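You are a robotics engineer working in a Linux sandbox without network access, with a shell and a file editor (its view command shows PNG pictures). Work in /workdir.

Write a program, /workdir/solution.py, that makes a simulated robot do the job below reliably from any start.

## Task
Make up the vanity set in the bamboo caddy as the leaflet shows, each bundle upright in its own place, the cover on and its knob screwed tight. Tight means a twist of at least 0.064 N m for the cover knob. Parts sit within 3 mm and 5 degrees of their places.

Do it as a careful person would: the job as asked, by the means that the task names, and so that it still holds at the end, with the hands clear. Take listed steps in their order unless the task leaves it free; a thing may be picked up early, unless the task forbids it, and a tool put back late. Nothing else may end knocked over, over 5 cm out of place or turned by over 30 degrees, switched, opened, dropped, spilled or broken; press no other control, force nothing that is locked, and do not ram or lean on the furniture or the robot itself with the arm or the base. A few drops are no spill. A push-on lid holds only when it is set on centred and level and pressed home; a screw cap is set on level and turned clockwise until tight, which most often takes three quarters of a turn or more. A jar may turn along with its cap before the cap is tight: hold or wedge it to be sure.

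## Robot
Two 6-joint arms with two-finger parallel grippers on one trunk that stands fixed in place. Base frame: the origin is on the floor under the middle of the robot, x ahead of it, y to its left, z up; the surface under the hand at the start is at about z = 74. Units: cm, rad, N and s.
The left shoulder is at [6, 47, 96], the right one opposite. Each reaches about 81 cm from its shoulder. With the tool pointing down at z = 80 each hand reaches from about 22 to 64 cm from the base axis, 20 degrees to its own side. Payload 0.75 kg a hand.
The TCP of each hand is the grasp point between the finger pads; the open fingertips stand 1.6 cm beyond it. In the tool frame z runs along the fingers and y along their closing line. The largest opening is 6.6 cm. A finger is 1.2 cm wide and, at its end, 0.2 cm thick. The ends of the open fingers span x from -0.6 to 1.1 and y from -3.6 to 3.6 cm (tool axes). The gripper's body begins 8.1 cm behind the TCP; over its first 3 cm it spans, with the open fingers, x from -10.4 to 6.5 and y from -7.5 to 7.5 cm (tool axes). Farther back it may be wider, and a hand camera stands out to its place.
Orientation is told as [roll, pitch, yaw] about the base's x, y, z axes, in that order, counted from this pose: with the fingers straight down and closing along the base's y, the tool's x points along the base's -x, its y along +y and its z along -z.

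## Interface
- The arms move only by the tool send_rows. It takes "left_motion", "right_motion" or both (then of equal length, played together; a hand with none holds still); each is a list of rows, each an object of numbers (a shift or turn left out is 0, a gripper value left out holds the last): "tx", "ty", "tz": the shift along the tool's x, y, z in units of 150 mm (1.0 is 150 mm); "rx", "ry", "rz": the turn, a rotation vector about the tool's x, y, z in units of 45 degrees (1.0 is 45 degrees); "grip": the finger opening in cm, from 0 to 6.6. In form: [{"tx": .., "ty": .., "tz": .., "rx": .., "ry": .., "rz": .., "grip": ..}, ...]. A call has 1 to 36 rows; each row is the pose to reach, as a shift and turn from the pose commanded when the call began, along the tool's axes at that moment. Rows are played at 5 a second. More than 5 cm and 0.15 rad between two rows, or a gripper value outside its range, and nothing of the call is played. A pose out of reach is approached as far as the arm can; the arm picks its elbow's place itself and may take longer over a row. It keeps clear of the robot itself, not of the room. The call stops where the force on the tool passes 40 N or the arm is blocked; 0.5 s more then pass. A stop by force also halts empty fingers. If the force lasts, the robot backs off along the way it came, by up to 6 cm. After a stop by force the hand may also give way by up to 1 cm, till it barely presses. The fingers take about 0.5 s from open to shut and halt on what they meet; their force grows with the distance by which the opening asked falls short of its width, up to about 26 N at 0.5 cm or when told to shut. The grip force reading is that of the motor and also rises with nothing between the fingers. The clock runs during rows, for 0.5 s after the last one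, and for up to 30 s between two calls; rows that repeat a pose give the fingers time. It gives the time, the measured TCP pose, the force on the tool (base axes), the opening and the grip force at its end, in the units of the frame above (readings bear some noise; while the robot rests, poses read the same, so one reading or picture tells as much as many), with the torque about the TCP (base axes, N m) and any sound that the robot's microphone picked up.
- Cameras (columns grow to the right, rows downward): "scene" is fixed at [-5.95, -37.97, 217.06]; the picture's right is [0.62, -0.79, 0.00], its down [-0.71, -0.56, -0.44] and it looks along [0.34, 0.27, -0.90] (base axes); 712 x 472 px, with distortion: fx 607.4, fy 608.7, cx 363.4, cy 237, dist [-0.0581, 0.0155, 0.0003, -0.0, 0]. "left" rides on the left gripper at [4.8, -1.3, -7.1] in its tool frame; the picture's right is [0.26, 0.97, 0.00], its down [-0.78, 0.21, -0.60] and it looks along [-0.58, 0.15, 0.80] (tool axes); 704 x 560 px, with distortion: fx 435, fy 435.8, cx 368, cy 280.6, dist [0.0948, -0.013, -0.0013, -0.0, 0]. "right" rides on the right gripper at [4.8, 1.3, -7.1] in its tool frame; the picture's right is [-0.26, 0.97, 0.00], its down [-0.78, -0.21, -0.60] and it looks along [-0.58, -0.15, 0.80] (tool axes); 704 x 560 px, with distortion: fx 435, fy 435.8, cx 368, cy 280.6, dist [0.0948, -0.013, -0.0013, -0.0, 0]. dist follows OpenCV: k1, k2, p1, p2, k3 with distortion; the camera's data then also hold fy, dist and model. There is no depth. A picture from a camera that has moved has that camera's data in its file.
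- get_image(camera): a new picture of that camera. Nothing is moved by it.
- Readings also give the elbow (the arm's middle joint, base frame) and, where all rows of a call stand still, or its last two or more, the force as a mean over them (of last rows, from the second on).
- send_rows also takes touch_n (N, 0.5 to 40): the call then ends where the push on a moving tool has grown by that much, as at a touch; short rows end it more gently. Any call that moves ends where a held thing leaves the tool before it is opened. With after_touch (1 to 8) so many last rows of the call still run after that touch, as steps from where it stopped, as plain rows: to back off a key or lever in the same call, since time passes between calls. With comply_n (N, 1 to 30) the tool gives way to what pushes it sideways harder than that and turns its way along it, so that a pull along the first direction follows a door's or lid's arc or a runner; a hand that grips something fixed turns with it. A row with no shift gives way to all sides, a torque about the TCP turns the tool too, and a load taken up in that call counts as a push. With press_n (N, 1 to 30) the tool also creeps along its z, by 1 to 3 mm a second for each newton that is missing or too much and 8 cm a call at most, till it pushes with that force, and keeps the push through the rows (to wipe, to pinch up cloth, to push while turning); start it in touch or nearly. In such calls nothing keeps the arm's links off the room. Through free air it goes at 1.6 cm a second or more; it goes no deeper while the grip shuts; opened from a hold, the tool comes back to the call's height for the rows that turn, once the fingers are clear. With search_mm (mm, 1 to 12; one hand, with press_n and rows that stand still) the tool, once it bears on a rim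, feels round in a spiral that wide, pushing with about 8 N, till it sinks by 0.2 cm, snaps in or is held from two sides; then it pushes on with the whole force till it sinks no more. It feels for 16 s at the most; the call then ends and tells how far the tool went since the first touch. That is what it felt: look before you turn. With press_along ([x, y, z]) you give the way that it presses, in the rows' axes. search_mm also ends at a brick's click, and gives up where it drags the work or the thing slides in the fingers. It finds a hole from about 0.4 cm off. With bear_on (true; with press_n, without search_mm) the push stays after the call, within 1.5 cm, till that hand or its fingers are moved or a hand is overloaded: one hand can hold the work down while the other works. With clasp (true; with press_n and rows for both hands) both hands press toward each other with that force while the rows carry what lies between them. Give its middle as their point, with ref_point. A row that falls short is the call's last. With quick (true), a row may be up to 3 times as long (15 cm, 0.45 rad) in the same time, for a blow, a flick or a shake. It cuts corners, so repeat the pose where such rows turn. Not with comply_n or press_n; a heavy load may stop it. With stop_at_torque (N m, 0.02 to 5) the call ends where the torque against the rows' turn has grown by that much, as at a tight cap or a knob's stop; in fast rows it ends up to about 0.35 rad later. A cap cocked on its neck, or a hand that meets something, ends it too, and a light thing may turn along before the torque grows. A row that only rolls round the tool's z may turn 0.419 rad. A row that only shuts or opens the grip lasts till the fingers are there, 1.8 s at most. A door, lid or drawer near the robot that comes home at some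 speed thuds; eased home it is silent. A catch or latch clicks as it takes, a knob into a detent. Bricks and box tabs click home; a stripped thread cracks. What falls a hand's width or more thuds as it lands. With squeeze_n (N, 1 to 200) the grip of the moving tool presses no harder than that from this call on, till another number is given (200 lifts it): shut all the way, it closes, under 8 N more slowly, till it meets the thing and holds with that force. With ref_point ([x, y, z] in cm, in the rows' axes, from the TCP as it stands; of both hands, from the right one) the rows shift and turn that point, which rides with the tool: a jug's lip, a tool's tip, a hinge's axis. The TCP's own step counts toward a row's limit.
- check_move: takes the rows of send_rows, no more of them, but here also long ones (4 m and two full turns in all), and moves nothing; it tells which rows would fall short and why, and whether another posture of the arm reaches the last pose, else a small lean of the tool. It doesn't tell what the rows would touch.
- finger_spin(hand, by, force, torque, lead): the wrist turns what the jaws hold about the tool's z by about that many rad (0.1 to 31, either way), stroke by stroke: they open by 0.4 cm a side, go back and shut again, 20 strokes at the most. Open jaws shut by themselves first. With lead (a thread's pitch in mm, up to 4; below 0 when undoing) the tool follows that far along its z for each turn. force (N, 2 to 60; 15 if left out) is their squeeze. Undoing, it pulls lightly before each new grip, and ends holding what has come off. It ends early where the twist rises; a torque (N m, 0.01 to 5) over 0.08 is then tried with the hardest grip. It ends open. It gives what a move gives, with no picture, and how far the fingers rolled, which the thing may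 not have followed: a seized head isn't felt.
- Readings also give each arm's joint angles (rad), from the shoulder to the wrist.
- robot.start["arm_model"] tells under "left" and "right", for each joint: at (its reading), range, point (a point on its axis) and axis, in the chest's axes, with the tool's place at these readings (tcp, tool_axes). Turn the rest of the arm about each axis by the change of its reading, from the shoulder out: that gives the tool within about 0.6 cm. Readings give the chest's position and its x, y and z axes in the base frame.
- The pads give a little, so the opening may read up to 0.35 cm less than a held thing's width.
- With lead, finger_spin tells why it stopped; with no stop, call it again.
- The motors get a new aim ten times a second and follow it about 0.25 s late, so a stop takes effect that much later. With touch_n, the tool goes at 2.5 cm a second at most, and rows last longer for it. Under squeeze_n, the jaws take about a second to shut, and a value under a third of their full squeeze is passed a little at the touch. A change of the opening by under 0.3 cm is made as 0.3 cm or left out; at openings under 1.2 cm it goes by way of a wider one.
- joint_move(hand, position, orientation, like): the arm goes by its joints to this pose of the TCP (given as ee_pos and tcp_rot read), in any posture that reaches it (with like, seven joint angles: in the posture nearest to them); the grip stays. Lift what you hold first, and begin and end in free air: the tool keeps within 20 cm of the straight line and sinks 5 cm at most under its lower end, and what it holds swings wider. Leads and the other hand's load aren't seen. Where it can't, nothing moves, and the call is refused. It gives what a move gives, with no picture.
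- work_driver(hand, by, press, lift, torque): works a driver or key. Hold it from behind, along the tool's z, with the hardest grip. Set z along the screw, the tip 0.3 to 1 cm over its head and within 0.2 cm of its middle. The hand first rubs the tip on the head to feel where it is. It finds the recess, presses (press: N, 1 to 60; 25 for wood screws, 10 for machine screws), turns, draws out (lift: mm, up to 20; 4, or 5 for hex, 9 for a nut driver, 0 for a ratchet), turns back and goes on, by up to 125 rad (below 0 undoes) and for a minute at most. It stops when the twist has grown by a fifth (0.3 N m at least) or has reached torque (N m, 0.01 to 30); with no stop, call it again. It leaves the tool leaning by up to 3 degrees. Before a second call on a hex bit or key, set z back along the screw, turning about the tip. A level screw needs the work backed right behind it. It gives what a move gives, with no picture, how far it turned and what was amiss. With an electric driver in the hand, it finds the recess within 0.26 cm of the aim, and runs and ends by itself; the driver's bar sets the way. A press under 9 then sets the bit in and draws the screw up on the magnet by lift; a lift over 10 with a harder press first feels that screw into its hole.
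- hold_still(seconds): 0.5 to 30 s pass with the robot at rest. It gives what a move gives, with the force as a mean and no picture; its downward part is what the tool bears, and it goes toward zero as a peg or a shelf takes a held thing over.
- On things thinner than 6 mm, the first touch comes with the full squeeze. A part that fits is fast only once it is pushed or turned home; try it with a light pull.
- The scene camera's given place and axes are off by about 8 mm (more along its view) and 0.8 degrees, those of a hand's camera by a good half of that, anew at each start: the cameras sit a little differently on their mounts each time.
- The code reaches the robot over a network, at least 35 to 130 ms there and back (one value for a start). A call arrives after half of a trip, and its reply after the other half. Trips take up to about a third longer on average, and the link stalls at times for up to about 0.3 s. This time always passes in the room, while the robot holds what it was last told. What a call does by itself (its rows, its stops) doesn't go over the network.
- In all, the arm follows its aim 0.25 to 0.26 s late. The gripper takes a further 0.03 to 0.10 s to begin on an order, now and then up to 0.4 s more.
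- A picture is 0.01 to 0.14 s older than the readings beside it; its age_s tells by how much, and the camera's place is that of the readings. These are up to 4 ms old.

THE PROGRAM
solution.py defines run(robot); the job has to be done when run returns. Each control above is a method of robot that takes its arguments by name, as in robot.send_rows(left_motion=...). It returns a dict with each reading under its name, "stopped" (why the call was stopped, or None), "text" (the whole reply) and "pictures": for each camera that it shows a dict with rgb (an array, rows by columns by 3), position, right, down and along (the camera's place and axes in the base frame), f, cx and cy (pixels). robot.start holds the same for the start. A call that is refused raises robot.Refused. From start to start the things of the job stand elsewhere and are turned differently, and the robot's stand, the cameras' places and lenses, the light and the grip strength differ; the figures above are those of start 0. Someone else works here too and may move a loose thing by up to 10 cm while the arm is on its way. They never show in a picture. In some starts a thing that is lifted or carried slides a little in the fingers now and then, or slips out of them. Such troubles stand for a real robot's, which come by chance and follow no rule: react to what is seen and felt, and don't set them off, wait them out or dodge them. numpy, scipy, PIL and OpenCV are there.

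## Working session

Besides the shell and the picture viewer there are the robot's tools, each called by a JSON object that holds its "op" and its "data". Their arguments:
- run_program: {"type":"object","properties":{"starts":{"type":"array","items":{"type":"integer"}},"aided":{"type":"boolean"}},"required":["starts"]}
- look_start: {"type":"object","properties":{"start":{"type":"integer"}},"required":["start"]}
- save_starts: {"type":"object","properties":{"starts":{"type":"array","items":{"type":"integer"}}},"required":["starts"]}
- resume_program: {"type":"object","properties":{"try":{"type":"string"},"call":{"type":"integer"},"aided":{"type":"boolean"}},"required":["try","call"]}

Start 0 reads:
time: 0.0
left_ee_pos: [26.26, 12.23, 107.85]
left_tcp_rot: [0.017, 0.012, -0.005]
left_force: [0.4, 0.5, 0.2]
left_wrist_torque: [0.0, -0.02, 0.01]
left_finger_gap: 6.59
left_gripper_force: 0.0
left_joint angles: [1.042, 0.166, 0.0, 1.297, 0.002, 1.7, 1.037]
left_elbow: [11.5, 37.59, 124.61]
right_ee_pos: [31.0, -73.38, 106.69]
right_tcp_rot: [0.019, 0.019, -0.002]
right_force: [-0.1, 0.6, -0.2]
right_wrist_torque: [0.01, -0.04, -0.01]
right_finger_gap: 6.59
right_gripper_force: 0.0
right_joint angles: [-0.812, 0.033, 0.0, 1.51, -0.002, 1.627, -0.812]
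right_elbow: [10.79, -51.99, 125.8]
chest position: [-0.01, 0.01, 96.01]
chest axes: [[1.0, -0.0004, 0.0], [0.0004, 1.0, 0.0], [0.0, 0.0, 1.0]]
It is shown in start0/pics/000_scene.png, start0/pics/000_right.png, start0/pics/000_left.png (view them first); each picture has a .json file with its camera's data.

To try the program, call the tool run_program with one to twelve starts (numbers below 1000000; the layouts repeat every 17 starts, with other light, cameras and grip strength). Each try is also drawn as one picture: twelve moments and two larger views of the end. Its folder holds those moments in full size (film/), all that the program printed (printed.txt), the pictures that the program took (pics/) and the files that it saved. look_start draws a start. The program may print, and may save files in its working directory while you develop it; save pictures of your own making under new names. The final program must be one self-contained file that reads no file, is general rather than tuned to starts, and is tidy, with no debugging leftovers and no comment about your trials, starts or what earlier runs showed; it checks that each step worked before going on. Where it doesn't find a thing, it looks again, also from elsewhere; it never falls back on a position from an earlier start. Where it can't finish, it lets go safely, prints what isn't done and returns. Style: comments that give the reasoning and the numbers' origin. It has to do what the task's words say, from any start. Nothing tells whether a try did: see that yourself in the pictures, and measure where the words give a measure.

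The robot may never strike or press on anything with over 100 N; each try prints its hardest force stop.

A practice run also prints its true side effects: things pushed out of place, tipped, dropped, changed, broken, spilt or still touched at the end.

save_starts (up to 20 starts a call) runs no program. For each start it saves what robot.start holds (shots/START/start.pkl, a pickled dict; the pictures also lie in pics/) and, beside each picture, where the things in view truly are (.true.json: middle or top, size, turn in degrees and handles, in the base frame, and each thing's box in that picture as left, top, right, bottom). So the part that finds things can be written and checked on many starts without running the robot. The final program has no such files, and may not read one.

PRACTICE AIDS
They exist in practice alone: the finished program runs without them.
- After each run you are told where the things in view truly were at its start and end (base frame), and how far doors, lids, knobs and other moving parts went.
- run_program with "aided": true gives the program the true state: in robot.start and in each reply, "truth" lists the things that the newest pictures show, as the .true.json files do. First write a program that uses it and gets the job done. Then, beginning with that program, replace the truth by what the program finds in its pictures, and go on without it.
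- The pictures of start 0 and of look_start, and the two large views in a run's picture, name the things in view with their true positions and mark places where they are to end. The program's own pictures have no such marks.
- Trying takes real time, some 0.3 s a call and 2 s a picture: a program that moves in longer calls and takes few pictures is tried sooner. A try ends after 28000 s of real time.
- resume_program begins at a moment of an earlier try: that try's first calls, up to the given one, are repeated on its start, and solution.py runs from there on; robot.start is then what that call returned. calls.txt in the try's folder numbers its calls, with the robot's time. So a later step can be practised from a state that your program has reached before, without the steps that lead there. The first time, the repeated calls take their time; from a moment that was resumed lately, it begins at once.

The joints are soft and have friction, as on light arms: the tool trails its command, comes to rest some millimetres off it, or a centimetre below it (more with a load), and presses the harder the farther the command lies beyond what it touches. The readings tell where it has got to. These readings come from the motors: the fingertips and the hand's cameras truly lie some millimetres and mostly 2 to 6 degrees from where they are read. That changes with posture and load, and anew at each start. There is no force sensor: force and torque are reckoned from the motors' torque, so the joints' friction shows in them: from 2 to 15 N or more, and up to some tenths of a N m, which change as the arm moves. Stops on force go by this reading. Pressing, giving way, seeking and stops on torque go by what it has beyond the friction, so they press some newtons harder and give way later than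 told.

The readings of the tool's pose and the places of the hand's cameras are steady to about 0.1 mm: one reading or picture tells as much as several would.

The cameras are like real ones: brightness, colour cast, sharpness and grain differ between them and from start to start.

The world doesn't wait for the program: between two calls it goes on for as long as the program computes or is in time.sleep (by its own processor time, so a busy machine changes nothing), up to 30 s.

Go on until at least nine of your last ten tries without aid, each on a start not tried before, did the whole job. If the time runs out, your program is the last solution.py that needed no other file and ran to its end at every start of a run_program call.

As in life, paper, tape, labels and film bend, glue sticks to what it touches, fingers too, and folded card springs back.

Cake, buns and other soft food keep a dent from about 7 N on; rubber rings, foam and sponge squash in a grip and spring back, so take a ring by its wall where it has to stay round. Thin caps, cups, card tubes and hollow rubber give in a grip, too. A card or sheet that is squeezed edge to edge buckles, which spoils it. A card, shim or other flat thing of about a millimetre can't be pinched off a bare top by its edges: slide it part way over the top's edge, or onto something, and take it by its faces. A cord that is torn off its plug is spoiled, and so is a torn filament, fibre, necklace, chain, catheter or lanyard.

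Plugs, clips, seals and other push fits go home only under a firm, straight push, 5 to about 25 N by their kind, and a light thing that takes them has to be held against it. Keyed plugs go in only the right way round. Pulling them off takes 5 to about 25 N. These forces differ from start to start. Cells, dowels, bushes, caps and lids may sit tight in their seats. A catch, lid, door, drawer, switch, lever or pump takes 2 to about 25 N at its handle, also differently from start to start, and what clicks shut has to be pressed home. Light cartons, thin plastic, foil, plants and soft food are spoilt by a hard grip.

```bash
cd /workdir; ls -laR . | head -60; for f in start0/pics/*.json; do echo $f; cat $f; echo; done; nproc; free -g; python3 -V
```

```text
.:
total 16
drwxr-xr-x  4 agent agent 4096 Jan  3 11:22 .
drwxr-xr-x 22 root  root  4096 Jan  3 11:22 ..
drwxr-xr-x  2 agent agent 4096 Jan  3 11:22 pics
drwxr-xr-x  3 agent agent 4096 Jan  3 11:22 start0

./pics:
total 8
drwxr-xr-x 2 agent agent 4096 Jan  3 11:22 .
drwxr-xr-x 4 agent agent 4096 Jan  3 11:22 ..

./start0:
total 12
drwxr-xr-x 3 agent agent 4096 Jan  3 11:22 .
drwxr-xr-x 4 agent agent 4096 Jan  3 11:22 ..
drwxr-xr-x 2 agent agent 4096 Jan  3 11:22 pics

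./start0/pics:
total 1448
drwxr-xr-x 2 agent agent   4096 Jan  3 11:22 .
drwxr-xr-x 3 agent agent   4096 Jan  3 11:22 ..
-rw-r--r-- 1 agent agent    270 Jan  1  1970 000_left.json
-rw-r--r-- 1 agent agent 523038 Jan  1  1970 000_left.png
-rw-r--r-- 1 agent agent    274 Jan  1  1970 000_right.json
-rw-r--r-- 1 agent agent 483319 Jan  1  1970 000_right.png
-rw-r--r-- 1 agent agent    273 Jan  1  1970 000_scene.json
-rw-r--r-- 1 agent agent 454513 Jan  1  1970 000_scene.png
start0/pics/000_left.json
{"position": [21.66, 10.89, 114.9], "right": [-0.2501, 0.968, 0.0211], "down": [0.7837, 0.1895, 0.5916], "along": [0.5687, 0.1646, -0.8059], "f": 435.0, "cx": 368.0, "cy": 280.6, "fy": 435.8, "dist": [0.0948, -0.013, -0.0013, -0.0, 0], "model": "radial", "age_s": 0.044}
start0/pics/000_right.json
{"position": [26.34, -72.31, 113.96], "right": [0.2578, 0.9661, 0.0158], "down": [0.7858, -0.2191, 0.5783], "along": [0.5621, -0.1367, -0.8157], "f": 435.0, "cx": 368.0, "cy": 280.6, "fy": 435.8, "dist": [0.0948, -0.013, -0.0013, -0.0, 0], "model": "radial", "age_s": 0.029}
start0/pics/000_scene.json
{"position": [-5.95, -37.97, 217.06], "right": [0.6192, -0.7853, 0.0], "down": [-0.7063, -0.5569, -0.4369], "along": [0.3431, 0.2705, -0.8995], "f": 607.4, "cx": 363.4, "cy": 237.0, "fy": 608.7, "dist": [-0.0581, 0.0155, 0.0003, -0.0, 0], "model": "radial", "age_s": 0.034}
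2
               total        used        free      shared  buff/cache   available
Mem:               3           0           3           0           0           3
Swap:              0           0           0
Python 3.13.15
```

View /workdir/start0/pics/000_scene.png

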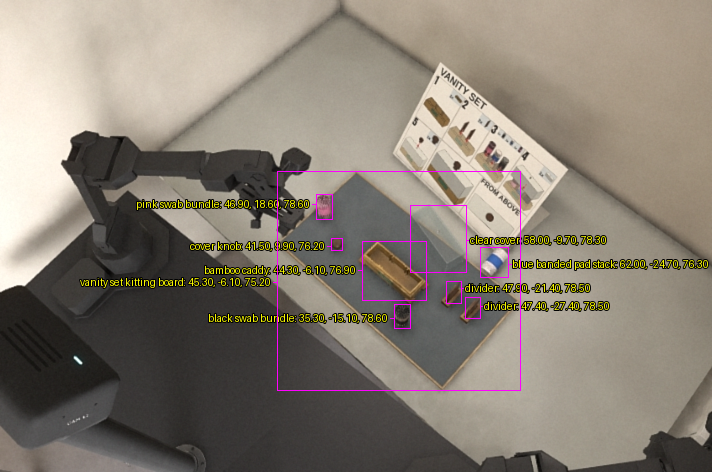

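View /workdir/start0/pics/000_right.png

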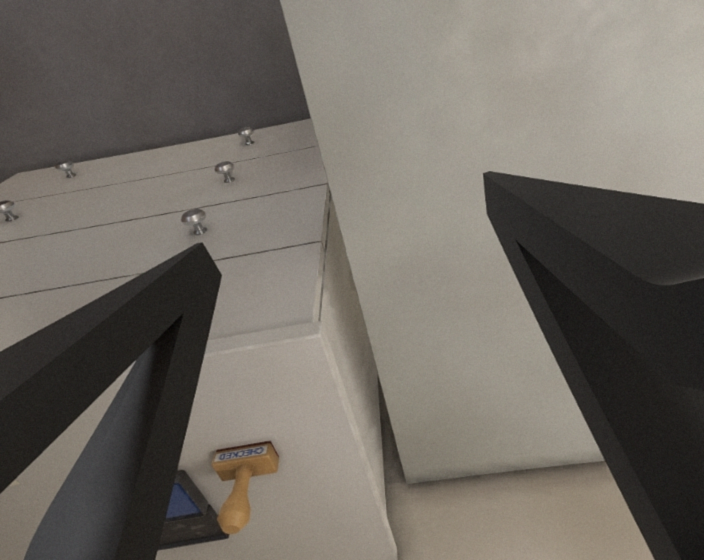

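View /workdir/start0/pics/000_left.png

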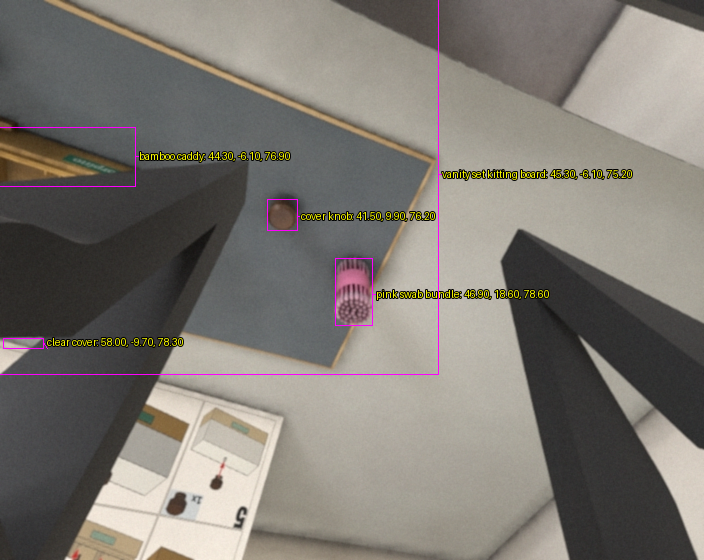

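{"op": "save_starts", "data": {"starts": [0,1,2,3,4,5,6,7,8,9,10,11,12,13,14,15,16]}}

```text
shots/0: start.pkl, pics/000_scene.true.json, pics/000_right.true.json, pics/000_left.true.json
shots/1: start.pkl, pics/000_scene.true.json, pics/000_right.true.json, pics/000_left.true.json
shots/2: start.pkl, pics/000_scene.true.json, pics/000_right.true.json, pics/000_left.true.json
shots/3: start.pkl, pics/000_scene.true.json, pics/000_right.true.json, pics/000_left.true.json
shots/4: start.pkl, pics/000_scene.true.json, pics/000_right.true.json, pics/000_left.true.json
shots/5: start.pkl, pics/000_scene.true.json, pics/000_right.true.json, pics/000_left.true.json
shots/6: start.pkl, pics/000_scene.true.json, pics/000_right.true.json, pics/000_left.true.json
shots/7: start.pkl, pics/000_scene.true.json, pics/000_right.true.json, pics/000_left.true.json
shots/8: start.pkl, pics/000_scene.true.json, pics/000_right.true.json, pics/000_left.true.json
shots/9: start.pkl, pics/000_scene.true.json, pics/000_right.true.json, pics/000_left.true.json
shots/10: start.pkl, pics/000_scene.true.json, pics/000_right.true.json, pics/000_left.true.json
shots/11: start.pkl, pics/000_scene.true.json, pics/000_right.true.json, pics/000_left.true.json
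shots/12: start.pkl, pics/000_scene.true.json, pics/000_right.true.json, pics/000_left.true.json
shots/13: start.pkl, pics/000_scene.true.json, pics/000_right.true.json, pics/000_left.true.json
shots/14: start.pkl, pics/000_scene.true.json, pics/000_right.true.json, pics/000_left.true.json
shots/15: start.pkl, pics/000_scene.true.json, pics/000_right.true.json, pics/000_left.true.json
shots/16: start.pkl, pics/000_scene.true.json, pics/000_right.true.json, pics/000_left.true.json
```

```bash
cd /workdir; python3 -c "
from PIL import Image
im=Image.open('start0/pics/000_scene.png').crop((370,50,590,270)).resize((1100,1100),Image.LANCZOS); im.save('/tmp/a.png')"; pip list 2>/dev/null
```

```text
(no output)
```

```bash
cd /workdir; ls -la shots/0 shots/0/pics; cat shots/0/pics/000_scene.true.json; echo; python3 -c "
import pickle,numpy as np
s=pickle.load(open('shots/0/start.pkl','rb'))
def show(d,ind=0):
    for k,v in d.items():
        if isinstance(v,dict): print(' '*ind,k); show(v,ind+2)
        elif isinstance(v,np.ndarray) and v.size>30: print(' '*ind,k,v.shape,v.dtype)
        else: print(' '*ind,k,repr(v))
show(s)
import cv2,scipy,PIL; print(cv2.__version__,scipy.__version__,np.__version__,PIL.__version__)
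"; which gcc g++ cc; python3 -c "import matplotlib"; python3 -c "import numba"; python3 -c "import torch"
```

```text
shots/0:
total 3312
drwxr-xr-x  3 agent agent    4096 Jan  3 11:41 .
drwxr-xr-x 19 agent agent    4096 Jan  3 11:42 ..
drwxr-xr-x  2 agent agent    4096 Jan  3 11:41 pics
-rw-r--r--  1 agent agent 3378603 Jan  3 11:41 start.pkl

shots/0/pics:
total 1532
drwxr-xr-x 2 agent agent   4096 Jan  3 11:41 .
drwxr-xr-x 3 agent agent   4096 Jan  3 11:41 ..
-rw-r--r-- 1 agent agent    270 Jan  1  1970 000_left.json
-rw-r--r-- 1 agent agent 546136 Jan  1  1970 000_left.png
-rw-r--r-- 1 agent agent   1398 Jan  1  1970 000_left.true.json
-rw-r--r-- 1 agent agent    274 Jan  1  1970 000_right.json
-rw-r--r-- 1 agent agent 522886 Jan  1  1970 000_right.png
-rw-r--r-- 1 agent agent   1257 Jan  1  1970 000_right.true.json
-rw-r--r-- 1 agent agent    273 Jan  1  1970 000_scene.json
-rw-r--r-- 1 agent agent 461928 Jan  1  1970 000_scene.png
-rw-r--r-- 1 agent agent   1518 Jan  1  1970 000_scene.true.json
{"time_s": 0.0, "things": [{"name": "divider", "centre": [47.9, -21.4, 78.5], "size": [0.4, 4.3, 6.6], "yaw": -95.0, "tilt": 0, "foot_top_z": [75.2, 81.8], "box": [446, 281, 461, 303]}, {"name": "divider", "centre": [47.4, -27.4, 78.5], "size": [0.4, 4.3, 6.6], "yaw": -95.0, "tilt": 0, "foot_top_z": [75.2, 81.8], "box": [465, 297, 480, 318]}, {"name": "pink swab bundle", "centre": [46.9, 18.6, 78.6], "size": [3.7, 3.7, 7.5], "yaw": 121.0, "tilt": 0, "foot_top_z": [74.9, 82.4], "box": [316, 194, 332, 219]}, {"name": "blue banded pad stack", "centre": [62.0, -24.7, 76.3], "size": [3.7, 3.7, 6.9], "yaw": 83.0, "tilt": 80, "foot_top_z": [73.6, 79.0], "box": [480, 247, 508, 277]}, {"name": "black swab bundle", "centre": [35.3, -15.1, 78.6], "size": [3.7, 3.7, 7.5], "yaw": -142.0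, "tilt": 0, "foot_top_z": [74.9, 82.4], "box": [394, 304, 410, 328]}, {"name": "clear cover", "centre": [58.0, -9.7, 78.3], "size": [16.2, 5.8, 6.8], "yaw": 70.0, "tilt": 0, "foot_top_z": [74.9, 81.7], "box": [410, 205, 466, 272]}, {"name": "cover knob", "centre": [41.5, 9.9, 76.2], "size": [2.8, 2.8, 2.6], "yaw": -27.0, "tilt": 0, "foot_top_z": [74.9, 77.5], "box": [331, 238, 342, 250]}, {"name": "bamboo caddy", "centre": [44.3, -6.1, 76.9], "size": [16.2, 5.8, 4.0], "yaw": -95.0, "tilt": 0, "foot_top_z": [74.9, 78.9], "box": [362, 241, 426, 300]}, {"name": "vanity set kitting board", "centre": [45.3, -6.1, 75.2], "size": [56.0, 30.0, 2.4], "yaw": -95.0, "tilt": 0, "foot_top_z": [74.0, 76.4], "box": [277, 171, 520, 390]}]}
 stopped None
 text 'time: 0.0\nleft_ee_pos: [26.26, 12.23, 107.85]\nleft_tcp_rot: [0.017, 0.012, -0.005]\nleft_force: [0.4, 0.5, 0.2]\nleft_wrist_torque: [0.0, -0.02, 0.01]\nleft_finger_gap: 6.59\nleft_gripper_force: 0.0\nleft_joint angles: [1.042, 0.166, 0.0, 1.297, 0.002, 1.7, 1.037]\nleft_elbow: [11.5, 37.59, 124.61]\nright_ee_pos: [31.0, -73.38, 106.69]\nright_tcp_rot: [0.019, 0.019, -0.002]\nright_force: [-0.1, 0.6, -0.2]\nright_wrist_torque: [0.01, -0.04, -0.01]\nright_finger_gap: 6.59\nright_gripper_force: 0.0\nright_joint angles: [-0.812, 0.033, 0.0, 1.51, -0.002, 1.627, -0.812]\nright_elbow: [10.79, -51.99, 125.8]\nchest position: [-0.01, 0.01, 96.01]\nchest axes: [[1.0, -0.0004, 0.0], [0.0004, 1.0, 0.0], [0.0, 0.0, 1.0]]'
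 time 0.0
 left_ee_pos [26.26, 12.23, 107.85]
 left_tcp_rot [0.017, 0.012, -0.005]
 left_force [0.4, 0.5, 0.2]
 left_wrist_torque [0.0, -0.02, 0.01]
 left_finger_gap 6.59
 left_gripper_force 0.0
 left_joint angles [1.042, 0.166, 0.0, 1.297, 0.002, 1.7, 1.037]
 left_elbow [11.5, 37.59, 124.61]
 right_ee_pos [31.0, -73.38, 106.69]
 right_tcp_rot [0.019, 0.019, -0.002]
 right_force [-0.1, 0.6, -0.2]
 right_wrist_torque [0.01, -0.04, -0.01]
 right_finger_gap 6.59
 right_gripper_force 0.0
 right_joint angles [-0.812, 0.033, 0.0, 1.51, -0.002, 1.627, -0.812]
 right_elbow [10.79, -51.99, 125.8]
 chest position [-0.01, 0.01, 96.01]
 chest axes [[1.0, -0.0004, 0.0], [0.0004, 1.0, 0.0], [0.0, 0.0, 1.0]]
 pictures
   scene
     position array([ -5.95, -37.97, 217.06])
     right array([ 0.6192, -0.7853,  0.    ])
     down array([-0.7063, -0.5569, -0.4369])
     along array([ 0.3431,  0.2705, -0.8995])
     f 607.4
     cx 363.4
     cy 237.0
     fy 608.7
     dist array([-0.0581,  0.0155,  0.0003, -0.    ,  0.    ])
     model 'radial'
     age_s 0.034
     rgb (472, 712, 3) uint8
   right
     position array([ 26.34, -72.31, 113.96])
     right array([0.2578, 0.9661, 0.0158])
     down array([ 0.7858, -0.2191,  0.5783])
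     along array([ 0.5621, -0.1367, -0.8157])
     f 435.0
     cx 368.0
     cy 280.6
     fy 435.8
     dist array([ 0.0948, -0.013 , -0.0013, -0.    ,  0.    ])
     model 'radial'
     age_s 0.029
     rgb (560, 704, 3) uint8
   left
     position array([ 21.66,  10.89, 114.9 ])
     right array([-0.2501,  0.968 ,  0.0211])
     down array([0.7837, 0.1895, 0.5916])
     along array([ 0.5687,  0.1646, -0.8059])
     f 435.0
     cx 368.0
     cy 280.6
     fy 435.8
     dist array([ 0.0948, -0.013 , -0.0013, -0.    ,  0.    ])
     model 'radial'
     age_s 0.044
     rgb (560, 704, 3) uint8
 arm_model
   left
     at [1.04214, 0.16598, 0.0, 1.2973, 0.00244, 1.69978, 1.03638]
     range [[-3.05433, 3.05433], [-1.81514, 1.22173], [0.0, 0.0], [0.03491, 3.10669], [-3.05433, 3.05433], [-1.8326, 2.19911], [-3.05433, 3.05433]]
     point [[6.0, 47.0, -4.8], [6.0, 47.0, 0.0], [6.0, 47.0, 0.0], [11.46, 37.65, 28.6], [21.49, 20.48, 30.75], [26.51, 11.89, 31.82], [26.37, 12.08, 21.35]]
     axis [[0.0, 0.0, -1.0], [0.8635, 0.5044, 0.0], [0.0, 0.0, 0.0], [0.8635, 0.5044, 0.0], [-0.5015, 0.8585, -0.1073], [0.8636, 0.5042, -0.0025], [0.013, -0.0173, 0.9998]]
     slides [False, False, False, False, False, False, False]
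     tcp [26.26, 12.24, 11.85]
     tool_axes [[-0.9999, 0.0051, 0.0123], [0.0053, 0.9998, 0.0173], [-0.0122, 0.0173, -0.9998]]
   right
     at [-0.8114, 0.03281, 0.0, 1.50901, -0.00105, 1.62752, -0.81105]
     range [[-3.05433, 3.05433], [-1.81514, 1.22173], [0.0, 0.0], [0.03491, 3.10669], [-3.05433, 3.05433], [-1.8326, 2.19911], [-3.05433, 3.05433]]
     point [[6.0, -47.0, -4.81], [6.0, -47.0, 0.0], [6.0, -47.0, 0.0], [10.78, -52.03, 29.79], [24.54, -66.53, 30.37], [31.42, -73.78, 30.65], [31.21, -73.57, 20.18]]
     axis [[0.0, 0.0, 1.0], [0.7252, 0.6885, 0.0], [0.0, 0.0, 0.0], [0.7252, 0.6885, 0.0], [0.6882, -0.7249, 0.0289], [0.7252, 0.6885, -0.001], [-0.0199, 0.0195, -0.9996]]
     slides [False, False, False, False, False, False, False]
     tcp [31.03, -73.39, 10.69]
     tool_axes [[-0.9998, 0.0009, 0.0191], [0.0012, 0.9998, 0.0195], [-0.0191, 0.0195, -0.9996]]
4.12.0 1.16.1 2.3.5 12.3.0which: no gcc in (/usr/local/sbin:/usr/local/bin:/usr/sbin:/usr/bin:/sbin:/bin)
which: no g++ in (/usr/local/sbin:/usr/local/bin:/usr/sbin:/usr/bin:/sbin:/bin)
which: no cc in (/usr/local/sbin:/usr/local/bin:/usr/sbin:/usr/bin:/sbin:/bin)
Traceback (most recent call last):
  File "<string>", line 1, in <module>
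    import matplotlib
ModuleNotFoundError: No module named 'matplotlib'
Traceback (most recent call last):
  File "<string>", line 1, in <module>
    import numba
ModuleNotFoundError: No module named 'numba'
Traceback (most recent call last):
  File "<string>", line 1, in <module>
    import torch
ModuleNotFoundError: No module named 'torch'
```

View /tmp/a.png

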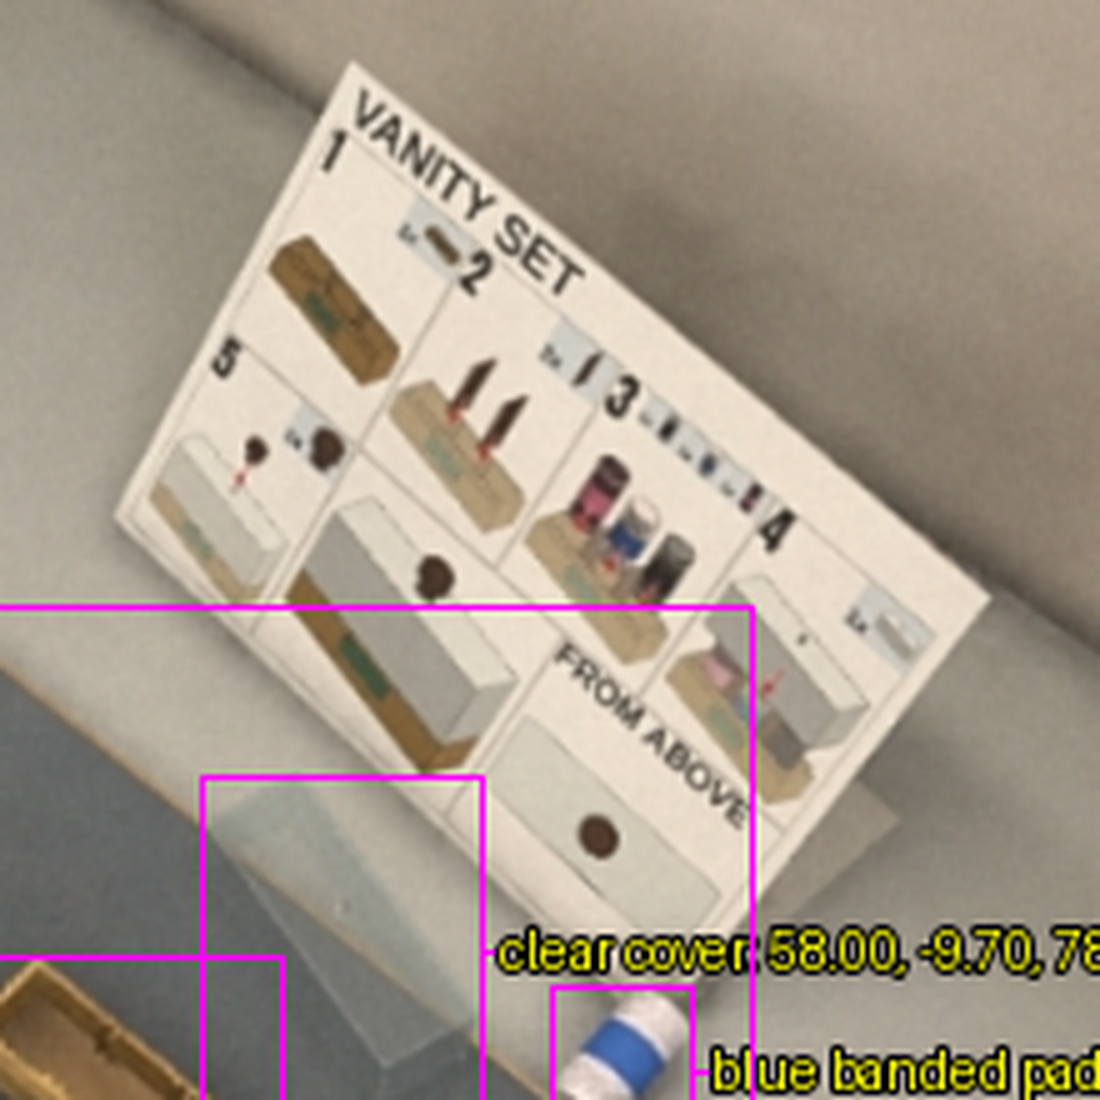

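```bash
cd /workdir; python3 -c "
import json,pickle
for s in range(17):
    t=json.load(open(f'shots/{s}/pics/000_scene.true.json'))
    st=pickle.load(open(f'shots/{s}/start.pkl','rb'))
    print('---',s, st['left_ee_pos'], st['right_ee_pos'], st['chest position'], st['pictures']['scene']['position'], st['pictures']['scene']['f'], st['pictures']['scene']['rgb'].shape, st['pictures']['left']['f'],st['pictures']['left']['rgb'].shape, st['arm_model']['left']['point'][0])
    for th in t['things']:
        print('   %-26s'%th['name'],th['centre'],th['size'],th['yaw'],th['tilt'],th['foot_top_z'],{k:v for k,v in th.items() if k not in ('name','centre','size','yaw','tilt','foot_top_z','box')})
"
python3 -c "
from PIL import Image, ImageDraw
for k in range(0,17,6):
    W=Image.new('RGB',(712*2,472*3))
    for i,s in enumerate(range(k,min(k+6,17))):
        im=Image.open(f'/workdir/shots/{s}/pics/000_scene.png').convert('RGB'); ImageDraw.Draw(im).text((5,5),str(s),fill=(255,0,0))
        W.paste(im,((i%2)*712,(i//2)*472))
    W.save(f'/tmp/m{k}.png')
"
```

```text
--- 0 [26.26, 12.23, 107.85] [31.0, -73.38, 106.69] [-0.01, 0.01, 96.01] [ -5.95 -37.97 217.06] 607.4 (472, 712, 3) 435.0 (560, 704, 3) [6.0, 47.0, -4.8]
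   divider                    [47.9, -21.4, 78.5] [0.4, 4.3, 6.6] -95.0 0 [75.2, 81.8] {}
   divider                    [47.4, -27.4, 78.5] [0.4, 4.3, 6.6] -95.0 0 [75.2, 81.8] {}
   pink swab bundle           [46.9, 18.6, 78.6] [3.7, 3.7, 7.5] 121.0 0 [74.9, 82.4] {}
   blue banded pad stack      [62.0, -24.7, 76.3] [3.7, 3.7, 6.9] 83.0 80 [73.6, 79.0] {}
   black swab bundle          [35.3, -15.1, 78.6] [3.7, 3.7, 7.5] -142.0 0 [74.9, 82.4] {}
   clear cover                [58.0, -9.7, 78.3] [16.2, 5.8, 6.8] 70.0 0 [74.9, 81.7] {}
   cover knob                 [41.5, 9.9, 76.2] [2.8, 2.8, 2.6] -27.0 0 [74.9, 77.5] {}
   bamboo caddy               [44.3, -6.1, 76.9] [16.2, 5.8, 4.0] -95.0 0 [74.9, 78.9] {}
   vanity set kitting board   [45.3, -6.1, 75.2] [56.0, 30.0, 2.4] -95.0 0 [74.0, 76.4] {}
--- 1 [33.38, 11.75, 104.04] [39.73, -20.49, 99.14] [-0.0, -0.01, 96.0] [ 35.64   8.36 176.8 ] 427.7 (472, 712, 3) 435.0 (560, 704, 3) [6.0, 47.0, -4.81]
   divider                    [54.2, -13.2, 78.5] [0.4, 4.3, 6.6] -96.0 0 [75.2, 81.8] {}
   divider                    [53.5, -19.1, 78.5] [0.4, 4.3, 6.6] -96.0 0 [75.2, 81.8] {}
   pink swab bundle           [44.3, 18.2, 78.6] [3.7, 3.7, 7.5] 120.0 0 [74.9, 82.4] {}
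   blue banded pad stack      [74.1, 18.7, 75.8] [3.7, 3.7, 6.9] 85.0 90 [73.6, 78.0] {}
   black swab bundle          [37.9, 10.5, 78.6] [3.7, 3.7, 7.5] -63.0 0 [74.9, 82.4] {}
   clear cover                [65.0, -7.1, 78.3] [16.2, 5.8, 6.8] 89.0 0 [74.9, 81.7] {}
   cover knob                 [39.9, -15.6, 76.2] [2.8, 2.8, 2.6] 145.0 0 [74.9, 77.5] {}
   bamboo caddy               [50.9, 2.3, 76.9] [16.2, 5.8, 4.0] -96.0 0 [74.9, 78.9] {}
   vanity set kitting board   [51.9, 2.2, 75.2] [56.0, 30.0, 2.4] -96.0 0 [74.0, 76.4] {}
--- 2 [32.69, 13.48, 101.68] [37.73, -17.7, 100.45] [-0.01, -0.01, 96.01] [ 37.82  -2.97 175.49] 413.9 (472, 712, 3) 435.0 (560, 704, 3) [6.0, 47.0, -4.81]
   divider                    [58.0, -19.6, 78.5] [0.4, 4.3, 6.6] -84.0 0 [75.2, 81.8] {}
   divider                    [58.6, -25.6, 78.5] [0.4, 4.3, 6.6] -84.0 0 [75.2, 81.8] {}
   pink swab bundle           [38.8, 0.9, 78.6] [3.7, 3.7, 7.5] -151.0 0 [74.9, 82.4] {}
   blue banded pad stack      [58.5, 13.4, 78.3] [3.7, 3.7, 6.9] 99.0 0 [74.9, 81.8] {}
   black swab bundle          [41.1, 12.8, 78.6] [3.7, 3.7, 7.5] -176.0 0 [74.9, 82.4] {}
   clear cover                [62.1, -0.2, 78.3] [16.2, 5.8, 6.8] 76.0 0 [74.9, 81.7] {}
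   cover knob                 [41.3, -13.0, 76.2] [2.8, 2.8, 2.6] -64.0 0 [74.9, 77.5] {}
   bamboo caddy               [51.5, -5.2, 76.9] [16.2, 5.8, 4.0] -84.0 0 [74.9, 78.9] {}
   vanity set kitting board   [52.5, -5.1, 75.2] [56.0, 30.0, 2.4] -84.0 0 [74.0, 76.4] {}
--- 3 [32.87, 13.12, 103.96] [33.69, -10.32, 102.7] [0.01, 0.01, 96.0] [ 32.32 -26.93 172.17] 558.9 (472, 712, 3) 435.0 (560, 704, 3) [6.0, 47.0, -4.81]
   divider                    [49.2, -13.7, 78.5] [0.4, 4.3, 6.6] -87.0 0 [75.2, 81.8] {}
   divider                    [49.6, -19.7, 78.5] [0.4, 4.3, 6.6] -87.0 0 [75.2, 81.8] {}
   pink swab bundle           [30.6, 12.2, 78.6] [3.7, 3.7, 7.5] 175.0 0 [74.9, 82.4] {}
   blue banded pad stack      [57.4, 17.7, 78.3] [3.7, 3.7, 6.9] 51.0 0 [74.9, 81.8] {}
   black swab bundle          [46.4, 17.7, 78.6] [3.7, 3.7, 7.5] -122.0 0 [74.9, 82.4] {}
   clear cover                [53.9, 1.6, 78.3] [16.2, 5.8, 6.8] -87.0 0 [74.9, 81.7] {}
   cover knob                 [31.9, -15.0, 76.2] [2.8, 2.8, 2.6] 95.0 0 [74.9, 77.5] {}
   bamboo caddy               [43.4, 1.0, 76.9] [16.2, 5.8, 4.0] -87.0 0 [74.9, 78.9] {}
   vanity set kitting board   [44.4, 1.0, 75.2] [56.0, 30.0, 2.4] -87.0 0 [74.0, 76.4] {}
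--- 4 [33.66, 10.72, 102.64] [31.09, -16.76, 108.44] [-0.0, 0.0, 96.0] [ 20.65  20.71 169.42] 551.2 (472, 712, 3) 435.0 (560, 704, 3) [6.0, 47.0, -4.81]
   divider                    [49.6, -22.0, 78.5] [0.4, 4.3, 6.6] -94.0 0 [75.2, 81.8] {}
   divider                    [49.1, -27.9, 78.5] [0.4, 4.3, 6.6] -94.0 0 [75.2, 81.8] {}
   pink swab bundle           [43.6, 16.3, 78.6] [3.7, 3.7, 7.5] 67.0 0 [74.9, 82.4] {}
   blue banded pad stack      [57.1, 8.2, 78.3] [3.7, 3.7, 6.9] 138.0 0 [74.9, 81.8] {}
   black swab bundle          [32.2, -13.0, 78.6] [3.7, 3.7, 7.5] -31.0 0 [74.9, 82.4] {}
   clear cover                [60.6, -7.3, 78.3] [16.2, 5.8, 6.8] -75.0 0 [74.9, 81.7] {}
   cover knob                 [34.3, -2.3, 76.2] [2.8, 2.8, 2.6] -131.0 0 [74.9, 77.5] {}
   bamboo caddy               [45.7, -6.6, 76.9] [16.2, 5.8, 4.0] -94.0 0 [74.9, 78.9] {}
   vanity set kitting board   [46.7, -6.7, 75.2] [56.0, 30.0, 2.4] -94.0 0 [74.0, 76.4] {}
--- 5 [37.4, 25.07, 106.28] [34.94, -2.78, 96.4] [0.0, -0.01, 96.03] [ -4.58   1.18 208.19] 607.4 (472, 712, 3) 435.0 (560, 704, 3) [6.0, 47.0, -4.8]
   divider                    [51.0, -10.0, 78.5] [0.4, 4.3, 6.6] -91.0 0 [75.2, 81.8] {}
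   divider                    [50.9, -16.0, 78.5] [0.4, 4.3, 6.6] -91.0 0 [75.2, 81.8] {}
   pink swab bundle           [36.2, 0.3, 78.6] [3.7, 3.7, 7.5] -135.0 0 [74.9, 82.4] {}
   blue banded pad stack      [59.7, 25.1, 78.3] [3.7, 3.7, 6.9] 17.0 0 [74.9, 81.8] {}
   black swab bundle          [36.0, 29.6, 78.6] [3.7, 3.7, 7.5] 80.0 0 [74.9, 82.4] {}
   clear cover                [61.0, 8.4, 78.3] [16.2, 5.8, 6.8] 123.0 0 [74.9, 81.7] {}
   cover knob                 [31.2, 23.2, 75.3] [2.8, 2.8, 2.6] -15.0 0 [74.0, 76.6] {}
   bamboo caddy               [46.2, 5.1, 76.9] [16.2, 5.8, 4.0] -91.0 0 [74.9, 78.9] {}
   vanity set kitting board   [47.2, 5.1, 75.2] [56.0, 30.0, 2.4] -91.0 0 [74.0, 76.4] {}
--- 6 [35.25, 22.51, 106.0] [33.13, -12.09, 99.24] [0.01, 0.01, 96.0] [ 11.27 -13.92 206.95] 607.4 (472, 712, 3) 435.0 (560, 704, 3) [6.0, 47.0, -4.81]
   divider                    [49.3, -13.1, 78.5] [0.4, 4.3, 6.6] -88.0 0 [75.2, 81.8] {}
   divider                    [49.5, -19.1, 78.5] [0.4, 4.3, 6.6] -88.0 0 [75.2, 81.8] {}
   pink swab bundle           [37.8, 36.3, 75.8] [3.7, 3.7, 7.5] -174.0 90 [73.2, 78.4] {}
   blue banded pad stack      [64.8, -1.7, 77.4] [3.7, 3.7, 6.9] -84.0 0 [74.0, 80.9] {}
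   black swab bundle          [33.4, 19.7, 78.6] [3.7, 3.7, 7.5] -41.0 0 [74.9, 82.4] {}
   clear cover                [59.3, 11.5, 78.3] [16.2, 5.8, 6.8] -115.0 0 [74.9, 81.7] {}
   cover knob                 [41.7, -22.4, 76.2] [2.8, 2.8, 2.6] -21.0 0 [74.9, 77.5] {}
   bamboo caddy               [43.8, 1.7, 76.9] [16.2, 5.8, 4.0] -88.0 0 [74.9, 78.9] {}
   vanity set kitting board   [44.8, 1.8, 75.2] [56.0, 30.0, 2.4] -88.0 0 [74.0, 76.4] {}
--- 7 [28.86, 0.57, 104.11] [30.34, -28.83, 109.64] [0.01, -0.01, 96.0] [ 31.52  -9.88 177.64] 451.7 (472, 712, 3) 435.0 (560, 704, 3) [6.0, 47.0, -4.81]
   divider                    [49.5, -20.6, 78.5] [0.4, 4.3, 6.6] -86.0 0 [75.2, 81.8] {}
   divider                    [49.9, -26.6, 78.5] [0.4, 4.3, 6.6] -86.0 0 [75.2, 81.8] {}
   pink swab bundle           [33.9, -0.9, 78.6] [3.7, 3.7, 7.5] -73.0 0 [74.9, 82.4] {}
   blue banded pad stack      [59.7, -19.0, 78.3] [3.7, 3.7, 6.9] 70.0 0 [74.9, 81.8] {}
   black swab bundle          [38.2, -21.5, 78.6] [3.7, 3.7, 7.5] 96.0 0 [74.9, 82.4] {}
   clear cover                [55.2, -1.7, 78.3] [16.2, 5.8, 6.8] -94.0 0 [74.9, 81.7] {}
   cover knob                 [48.6, -31.4, 76.2] [2.8, 2.8, 2.6] 12.0 0 [74.9, 77.5] {}
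   bamboo caddy               [43.6, -6.0, 76.9] [16.2, 5.8, 4.0] -86.0 0 [74.9, 78.9] {}
   vanity set kitting board   [44.6, -5.9, 75.2] [56.0, 30.0, 2.4] -86.0 0 [74.0, 76.4] {}
--- 8 [35.92, 21.51, 105.47] [34.06, -8.72, 99.66] [-0.0, 0.0, 96.0] [ 11.66  10.87 178.08] 481.9 (472, 712, 3) 435.0 (560, 704, 3) [6.0, 47.0, -4.81]
   divider                    [52.2, -3.2, 78.5] [0.4, 4.3, 6.6] -84.0 0 [75.2, 81.8] {}
   divider                    [52.8, -9.2, 78.5] [0.4, 4.3, 6.6] -84.0 0 [75.2, 81.8] {}
   pink swab bundle           [24.5, 19.5, 75.8] [3.7, 3.7, 7.5] -86.0 90 [73.2, 78.4] {}
   blue banded pad stack      [53.3, 45.7, 75.9] [3.7, 3.7, 6.9] -172.0 90 [73.3, 78.4] {}
   black swab bundle          [37.2, 6.6, 78.6] [3.7, 3.7, 7.5] 40.0 0 [74.9, 82.4] {}
   clear cover                [60.4, -15.2, 78.1] [16.2, 5.8, 6.8] 180.0 8 [74.0, 82.2] {}
   cover knob                 [46.9, -6.5, 76.2] [2.8, 2.8, 2.6] -137.0 0 [74.9, 77.5] {}
   bamboo caddy               [45.7, 11.2, 76.9] [16.2, 5.8, 4.0] -84.0 0 [74.9, 78.9] {}
   vanity set kitting board   [46.7, 11.3, 75.2] [56.0, 30.0, 2.4] -84.0 0 [74.0, 76.4] {}
--- 9 [34.26, 8.38, 100.37] [29.71, -19.2, 109.33] [-0.0, -0.02, 96.0] [ 41.92  11.5  173.28] 457.3 (472, 712, 3) 435.0 (560, 704, 3) [6.0, 47.0, -4.81]
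   divider                    [55.9, -20.7, 78.5] [0.4, 4.3, 6.6] -91.0 0 [75.2, 81.8] {}
   divider                    [55.8, -26.7, 78.5] [0.4, 4.3, 6.6] -91.0 0 [75.2, 81.8] {}
   pink swab bundle           [42.0, 1.2, 78.6] [3.7, 3.7, 7.5] -118.0 0 [74.9, 82.4] {}
   blue banded pad stack      [62.8, 12.1, 78.3] [3.7, 3.7, 6.9] -87.0 0 [74.9, 81.8] {}
   black swab bundle          [54.2, 20.5, 78.6] [3.7, 3.7, 7.5] -91.0 0 [74.9, 82.4] {}
   clear cover                [61.0, -9.5, 78.3] [16.2, 5.8, 6.8] 99.0 0 [74.9, 81.7] {}
   cover knob                 [45.5, -17.3, 76.2] [2.8, 2.8, 2.6] 13.0 0 [74.9, 77.5] {}
   bamboo caddy               [51.2, -5.6, 76.9] [16.2, 5.8, 4.0] -91.0 0 [74.9, 78.9] {}
   vanity set kitting board   [52.2, -5.7, 75.2] [56.0, 30.0, 2.4] -91.0 0 [74.0, 76.4] {}
--- 10 [27.07, 10.41, 108.06] [30.18, -74.02, 101.49] [-0.01, 0.01, 96.0] [-33.19 -69.93 191.91] 607.4 (472, 712, 3) 435.0 (560, 704, 3) [6.0, 47.0, -4.8]
   divider                    [52.7, -23.9, 78.5] [0.4, 4.3, 6.6] -95.0 0 [75.2, 81.8] {}
   divider                    [52.2, -29.9, 78.5] [0.4, 4.3, 6.6] -95.0 0 [75.2, 81.8] {}
   pink swab bundle           [47.6, 26.3, 75.8] [3.7, 3.7, 7.5] 179.0 90 [73.2, 78.4] {}
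   blue banded pad stack      [59.7, 12.8, 78.3] [3.7, 3.7, 6.9] -26.0 0 [74.9, 81.8] {}
   black swab bundle          [42.9, 9.8, 78.6] [3.7, 3.7, 7.5] -157.0 0 [74.9, 82.4] {}
   clear cover                [62.8, -16.8, 78.3] [16.2, 5.8, 6.8] -117.0 0 [74.9, 81.7] {}
   cover knob                 [35.7, -19.2, 76.2] [2.8, 2.8, 2.6] -93.0 0 [74.9, 77.5] {}
   bamboo caddy               [49.0, -8.5, 76.9] [16.2, 5.8, 4.0] -95.0 0 [74.9, 78.9] {}
--- 11 [37.96, 17.33, 96.53] [27.05, -10.28, 106.11] [0.01, 0.01, 96.0] [ 23.12  -0.82 175.91] 451.7 (472, 712, 3) 435.0 (560, 704, 3) [6.0, 47.0, -4.81]
   divider                    [48.9, -12.0, 78.5] [0.4, 4.3, 6.6] -87.0 0 [75.2, 81.8] {}
   divider                    [49.2, -18.0, 78.5] [0.4, 4.3, 6.6] -87.0 0 [75.2, 81.8] {}
   pink swab bundle           [42.2, 24.8, 78.6] [3.7, 3.7, 7.5] -74.0 0 [74.9, 82.4] {}
   blue banded pad stack      [59.9, -13.3, 78.3] [3.7, 3.7, 6.9] -122.0 0 [74.9, 81.8] {}
   black swab bundle          [30.8, -0.1, 78.6] [3.7, 3.7, 7.5] 131.0 0 [74.9, 82.4] {}
   clear cover                [55.4, 17.0, 78.3] [16.2, 5.8, 6.8] -68.0 0 [74.9, 81.7] {}
   cover knob                 [45.7, -26.8, 75.3] [2.8, 2.8, 2.6] 143.0 0 [74.0, 76.6] {}
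   bamboo caddy               [43.1, 2.7, 76.9] [16.2, 5.8, 4.0] -87.0 0 [74.9, 78.9] {}
   vanity set kitting board   [44.1, 2.7, 75.2] [56.0, 30.0, 2.4] -87.0 0 [74.0, 76.4] {}
--- 12 [27.21, 9.9, 106.4] [30.47, -73.6, 97.82] [0.01, -0.01, 96.02] [ 32.24 -18.86 188.3 ] 607.4 (472, 712, 3) 435.0 (560, 704, 3) [6.0, 47.0, -4.81]
   divider                    [59.2, -20.5, 78.5] [0.4, 4.3, 6.6] -87.0 0 [75.2, 81.8] {}
   divider                    [59.5, -26.5, 78.5] [0.4, 4.3, 6.6] -87.0 0 [75.2, 81.8] {}
   pink swab bundle           [32.5, 4.1, 75.8] [3.7, 3.7, 7.5] 90.0 90 [73.2, 78.4] {}
   blue banded pad stack      [71.9, 14.2, 77.4] [3.7, 3.7, 6.9] 82.0 0 [74.0, 80.9] {}
   black swab bundle          [45.8, -7.6, 78.6] [3.7, 3.7, 7.5] -136.0 0 [74.9, 82.4] {}
   clear cover                [65.5, -5.9, 78.3] [16.2, 5.8, 6.8] -114.0 0 [74.9, 81.7] {}
   cover knob                 [40.9, 10.9, 76.2] [2.8, 2.8, 2.6] 64.0 0 [74.9, 77.5] {}
   bamboo caddy               [53.5, -5.7, 76.9] [16.2, 5.8, 4.0] -87.0 0 [74.9, 78.9] {}
--- 13 [42.78, 29.63, 104.3] [28.69, -1.69, 104.45] [-0.01, -0.0, 96.0] [  5.45  -6.95 208.41] 607.4 (472, 712, 3) 435.0 (560, 704, 3) [6.0, 47.0, -4.81]
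   divider                    [46.1, -7.8, 78.5] [0.4, 4.3, 6.6] -93.0 0 [75.2, 81.8] {}
   divider                    [45.8, -13.8, 78.5] [0.4, 4.3, 6.6] -93.0 0 [75.2, 81.8] {}
   pink swab bundle           [43.5, 25.8, 78.6] [3.7, 3.7, 7.5] 172.0 0 [74.9, 82.4] {}
   blue banded pad stack      [53.6, 19.9, 78.3] [3.7, 3.7, 6.9] 100.0 0 [74.9, 81.8] {}
   black swab bundle          [29.7, 21.5, 78.6] [3.7, 3.7, 7.5] -13.0 0 [74.9, 82.4] {}
   clear cover                [56.8, -9.7, 78.3] [16.2, 5.8, 6.8] 62.0 0 [74.9, 81.7] {}
   cover knob                 [34.1, 10.9, 76.2] [2.8, 2.8, 2.6] 180.0 0 [74.9, 77.5] {}
   bamboo caddy               [41.8, 7.4, 76.9] [16.2, 5.8, 4.0] -93.0 0 [74.9, 78.9] {}
   vanity set kitting board   [42.8, 7.3, 75.2] [56.0, 30.0, 2.4] -93.0 0 [74.0, 76.4] {}
--- 14 [33.12, 25.6, 107.85] [28.05, -6.63, 105.66] [0.02, -0.0, 96.01] [  8.14  21.18 169.45] 440.1 (472, 712, 3) 435.0 (560, 704, 3) [6.0, 47.0, -4.81]
   divider                    [44.7, -6.6, 78.5] [0.4, 4.3, 6.6] -87.0 0 [75.2, 81.8] {}
   divider                    [45.0, -12.6, 78.5] [0.4, 4.3, 6.6] -87.0 0 [75.2, 81.8] {}
   pink swab bundle           [39.6, 29.0, 78.6] [3.7, 3.7, 7.5] -53.0 0 [74.9, 82.4] {}
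   blue banded pad stack      [61.0, 9.1, 75.8] [3.7, 3.7, 6.9] -83.0 90 [73.6, 78.0] {}
   black swab bundle          [29.7, 24.4, 78.6] [3.7, 3.7, 7.5] 107.0 0 [74.9, 82.4] {}
   clear cover                [49.4, 8.7, 78.3] [16.2, 5.8, 6.8] -87.0 0 [74.9, 81.7] {}
   cover knob                 [38.2, -8.1, 76.2] [2.8, 2.8, 2.6] -106.0 0 [74.9, 77.5] {}
   bamboo caddy               [38.9, 8.1, 76.9] [16.2, 5.8, 4.0] -87.0 0 [74.9, 78.9] {}
   vanity set kitting board   [39.9, 8.2, 75.2] [56.0, 30.0, 2.4] -87.0 0 [74.0, 76.4] {}
--- 15 [31.01, 17.1, 104.5] [37.59, -17.87, 98.75] [-0.01, 0.01, 95.99] [ 21.89  22.66 172.26] 550.4 (472, 712, 3) 435.0 (560, 704, 3) [6.0, 47.0, -4.81]
   divider                    [44.9, -10.2, 78.5] [0.4, 4.3, 6.6] -95.0 0 [75.2, 81.8] {}
   divider                    [44.4, -16.1, 78.5] [0.4, 4.3, 6.6] -95.0 0 [75.2, 81.8] {}
   pink swab bundle           [39.2, 28.0, 78.6] [3.7, 3.7, 7.5] 125.0 0 [74.9, 82.4] {}
   blue banded pad stack      [57.5, 18.0, 78.3] [3.7, 3.7, 6.9] 56.0 0 [74.9, 81.8] {}
   black swab bundle          [28.0, -2.1, 78.6] [3.7, 3.7, 7.5] 149.0 0 [74.9, 82.4] {}
   clear cover                [51.8, 4.3, 78.3] [16.2, 5.8, 6.8] -95.0 0 [74.9, 81.7] {}
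   cover knob                 [38.6, -11.1, 76.2] [2.8, 2.8, 2.6] 171.0 0 [74.9, 77.5] {}
   bamboo caddy               [41.4, 5.2, 76.9] [16.2, 5.8, 4.0] -95.0 0 [74.9, 78.9] {}
   vanity set kitting board   [42.4, 5.2, 75.2] [56.0, 30.0, 2.4] -95.0 0 [74.0, 76.4] {}
   vanity set leaflet         [76.3, -6.2, 87.3] [42.0, 19.3, 26.5] -112.0 0 [74.0, 100.5] {}
--- 16 [33.48, 11.26, 101.34] [33.2, -11.75, 99.22] [-0.01, -0.0, 96.0] [ 16.79 -30.43 206.68] 607.4 (472, 712, 3) 435.0 (560, 704, 3) [6.0, 47.0, -4.8]
   divider                    [47.7, -15.9, 78.5] [0.4, 4.3, 6.6] -88.0 0 [75.2, 81.8] {}
   divider                    [47.9, -21.9, 78.5] [0.4, 4.3, 6.6] -88.0 0 [75.2, 81.8] {}
   pink swab bundle           [45.4, 13.4, 78.6] [3.7, 3.7, 7.5] 73.0 0 [74.9, 82.4] {}
   blue banded pad stack      [55.4, 13.3, 78.3] [3.7, 3.7, 6.9] -99.0 0 [74.9, 81.8] {}
   black swab bundle          [31.8, 15.0, 78.6] [3.7, 3.7, 7.5] -109.0 0 [74.9, 82.4] {}
   clear cover                [58.0, -5.9, 78.3] [16.2, 5.8, 6.8] -82.0 0 [74.9, 81.7] {}
   cover knob                 [23.8, -17.0, 75.3] [2.8, 2.8, 2.6] 61.0 180 [74.0, 76.6] {}
   bamboo caddy               [42.2, -1.1, 76.9] [16.2, 5.8, 4.0] -88.0 0 [74.9, 78.9] {}
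   vanity set kitting board   [43.2, -1.0, 75.2] [56.0, 30.0, 2.4] -88.0 0 [74.0, 76.4] {}
```

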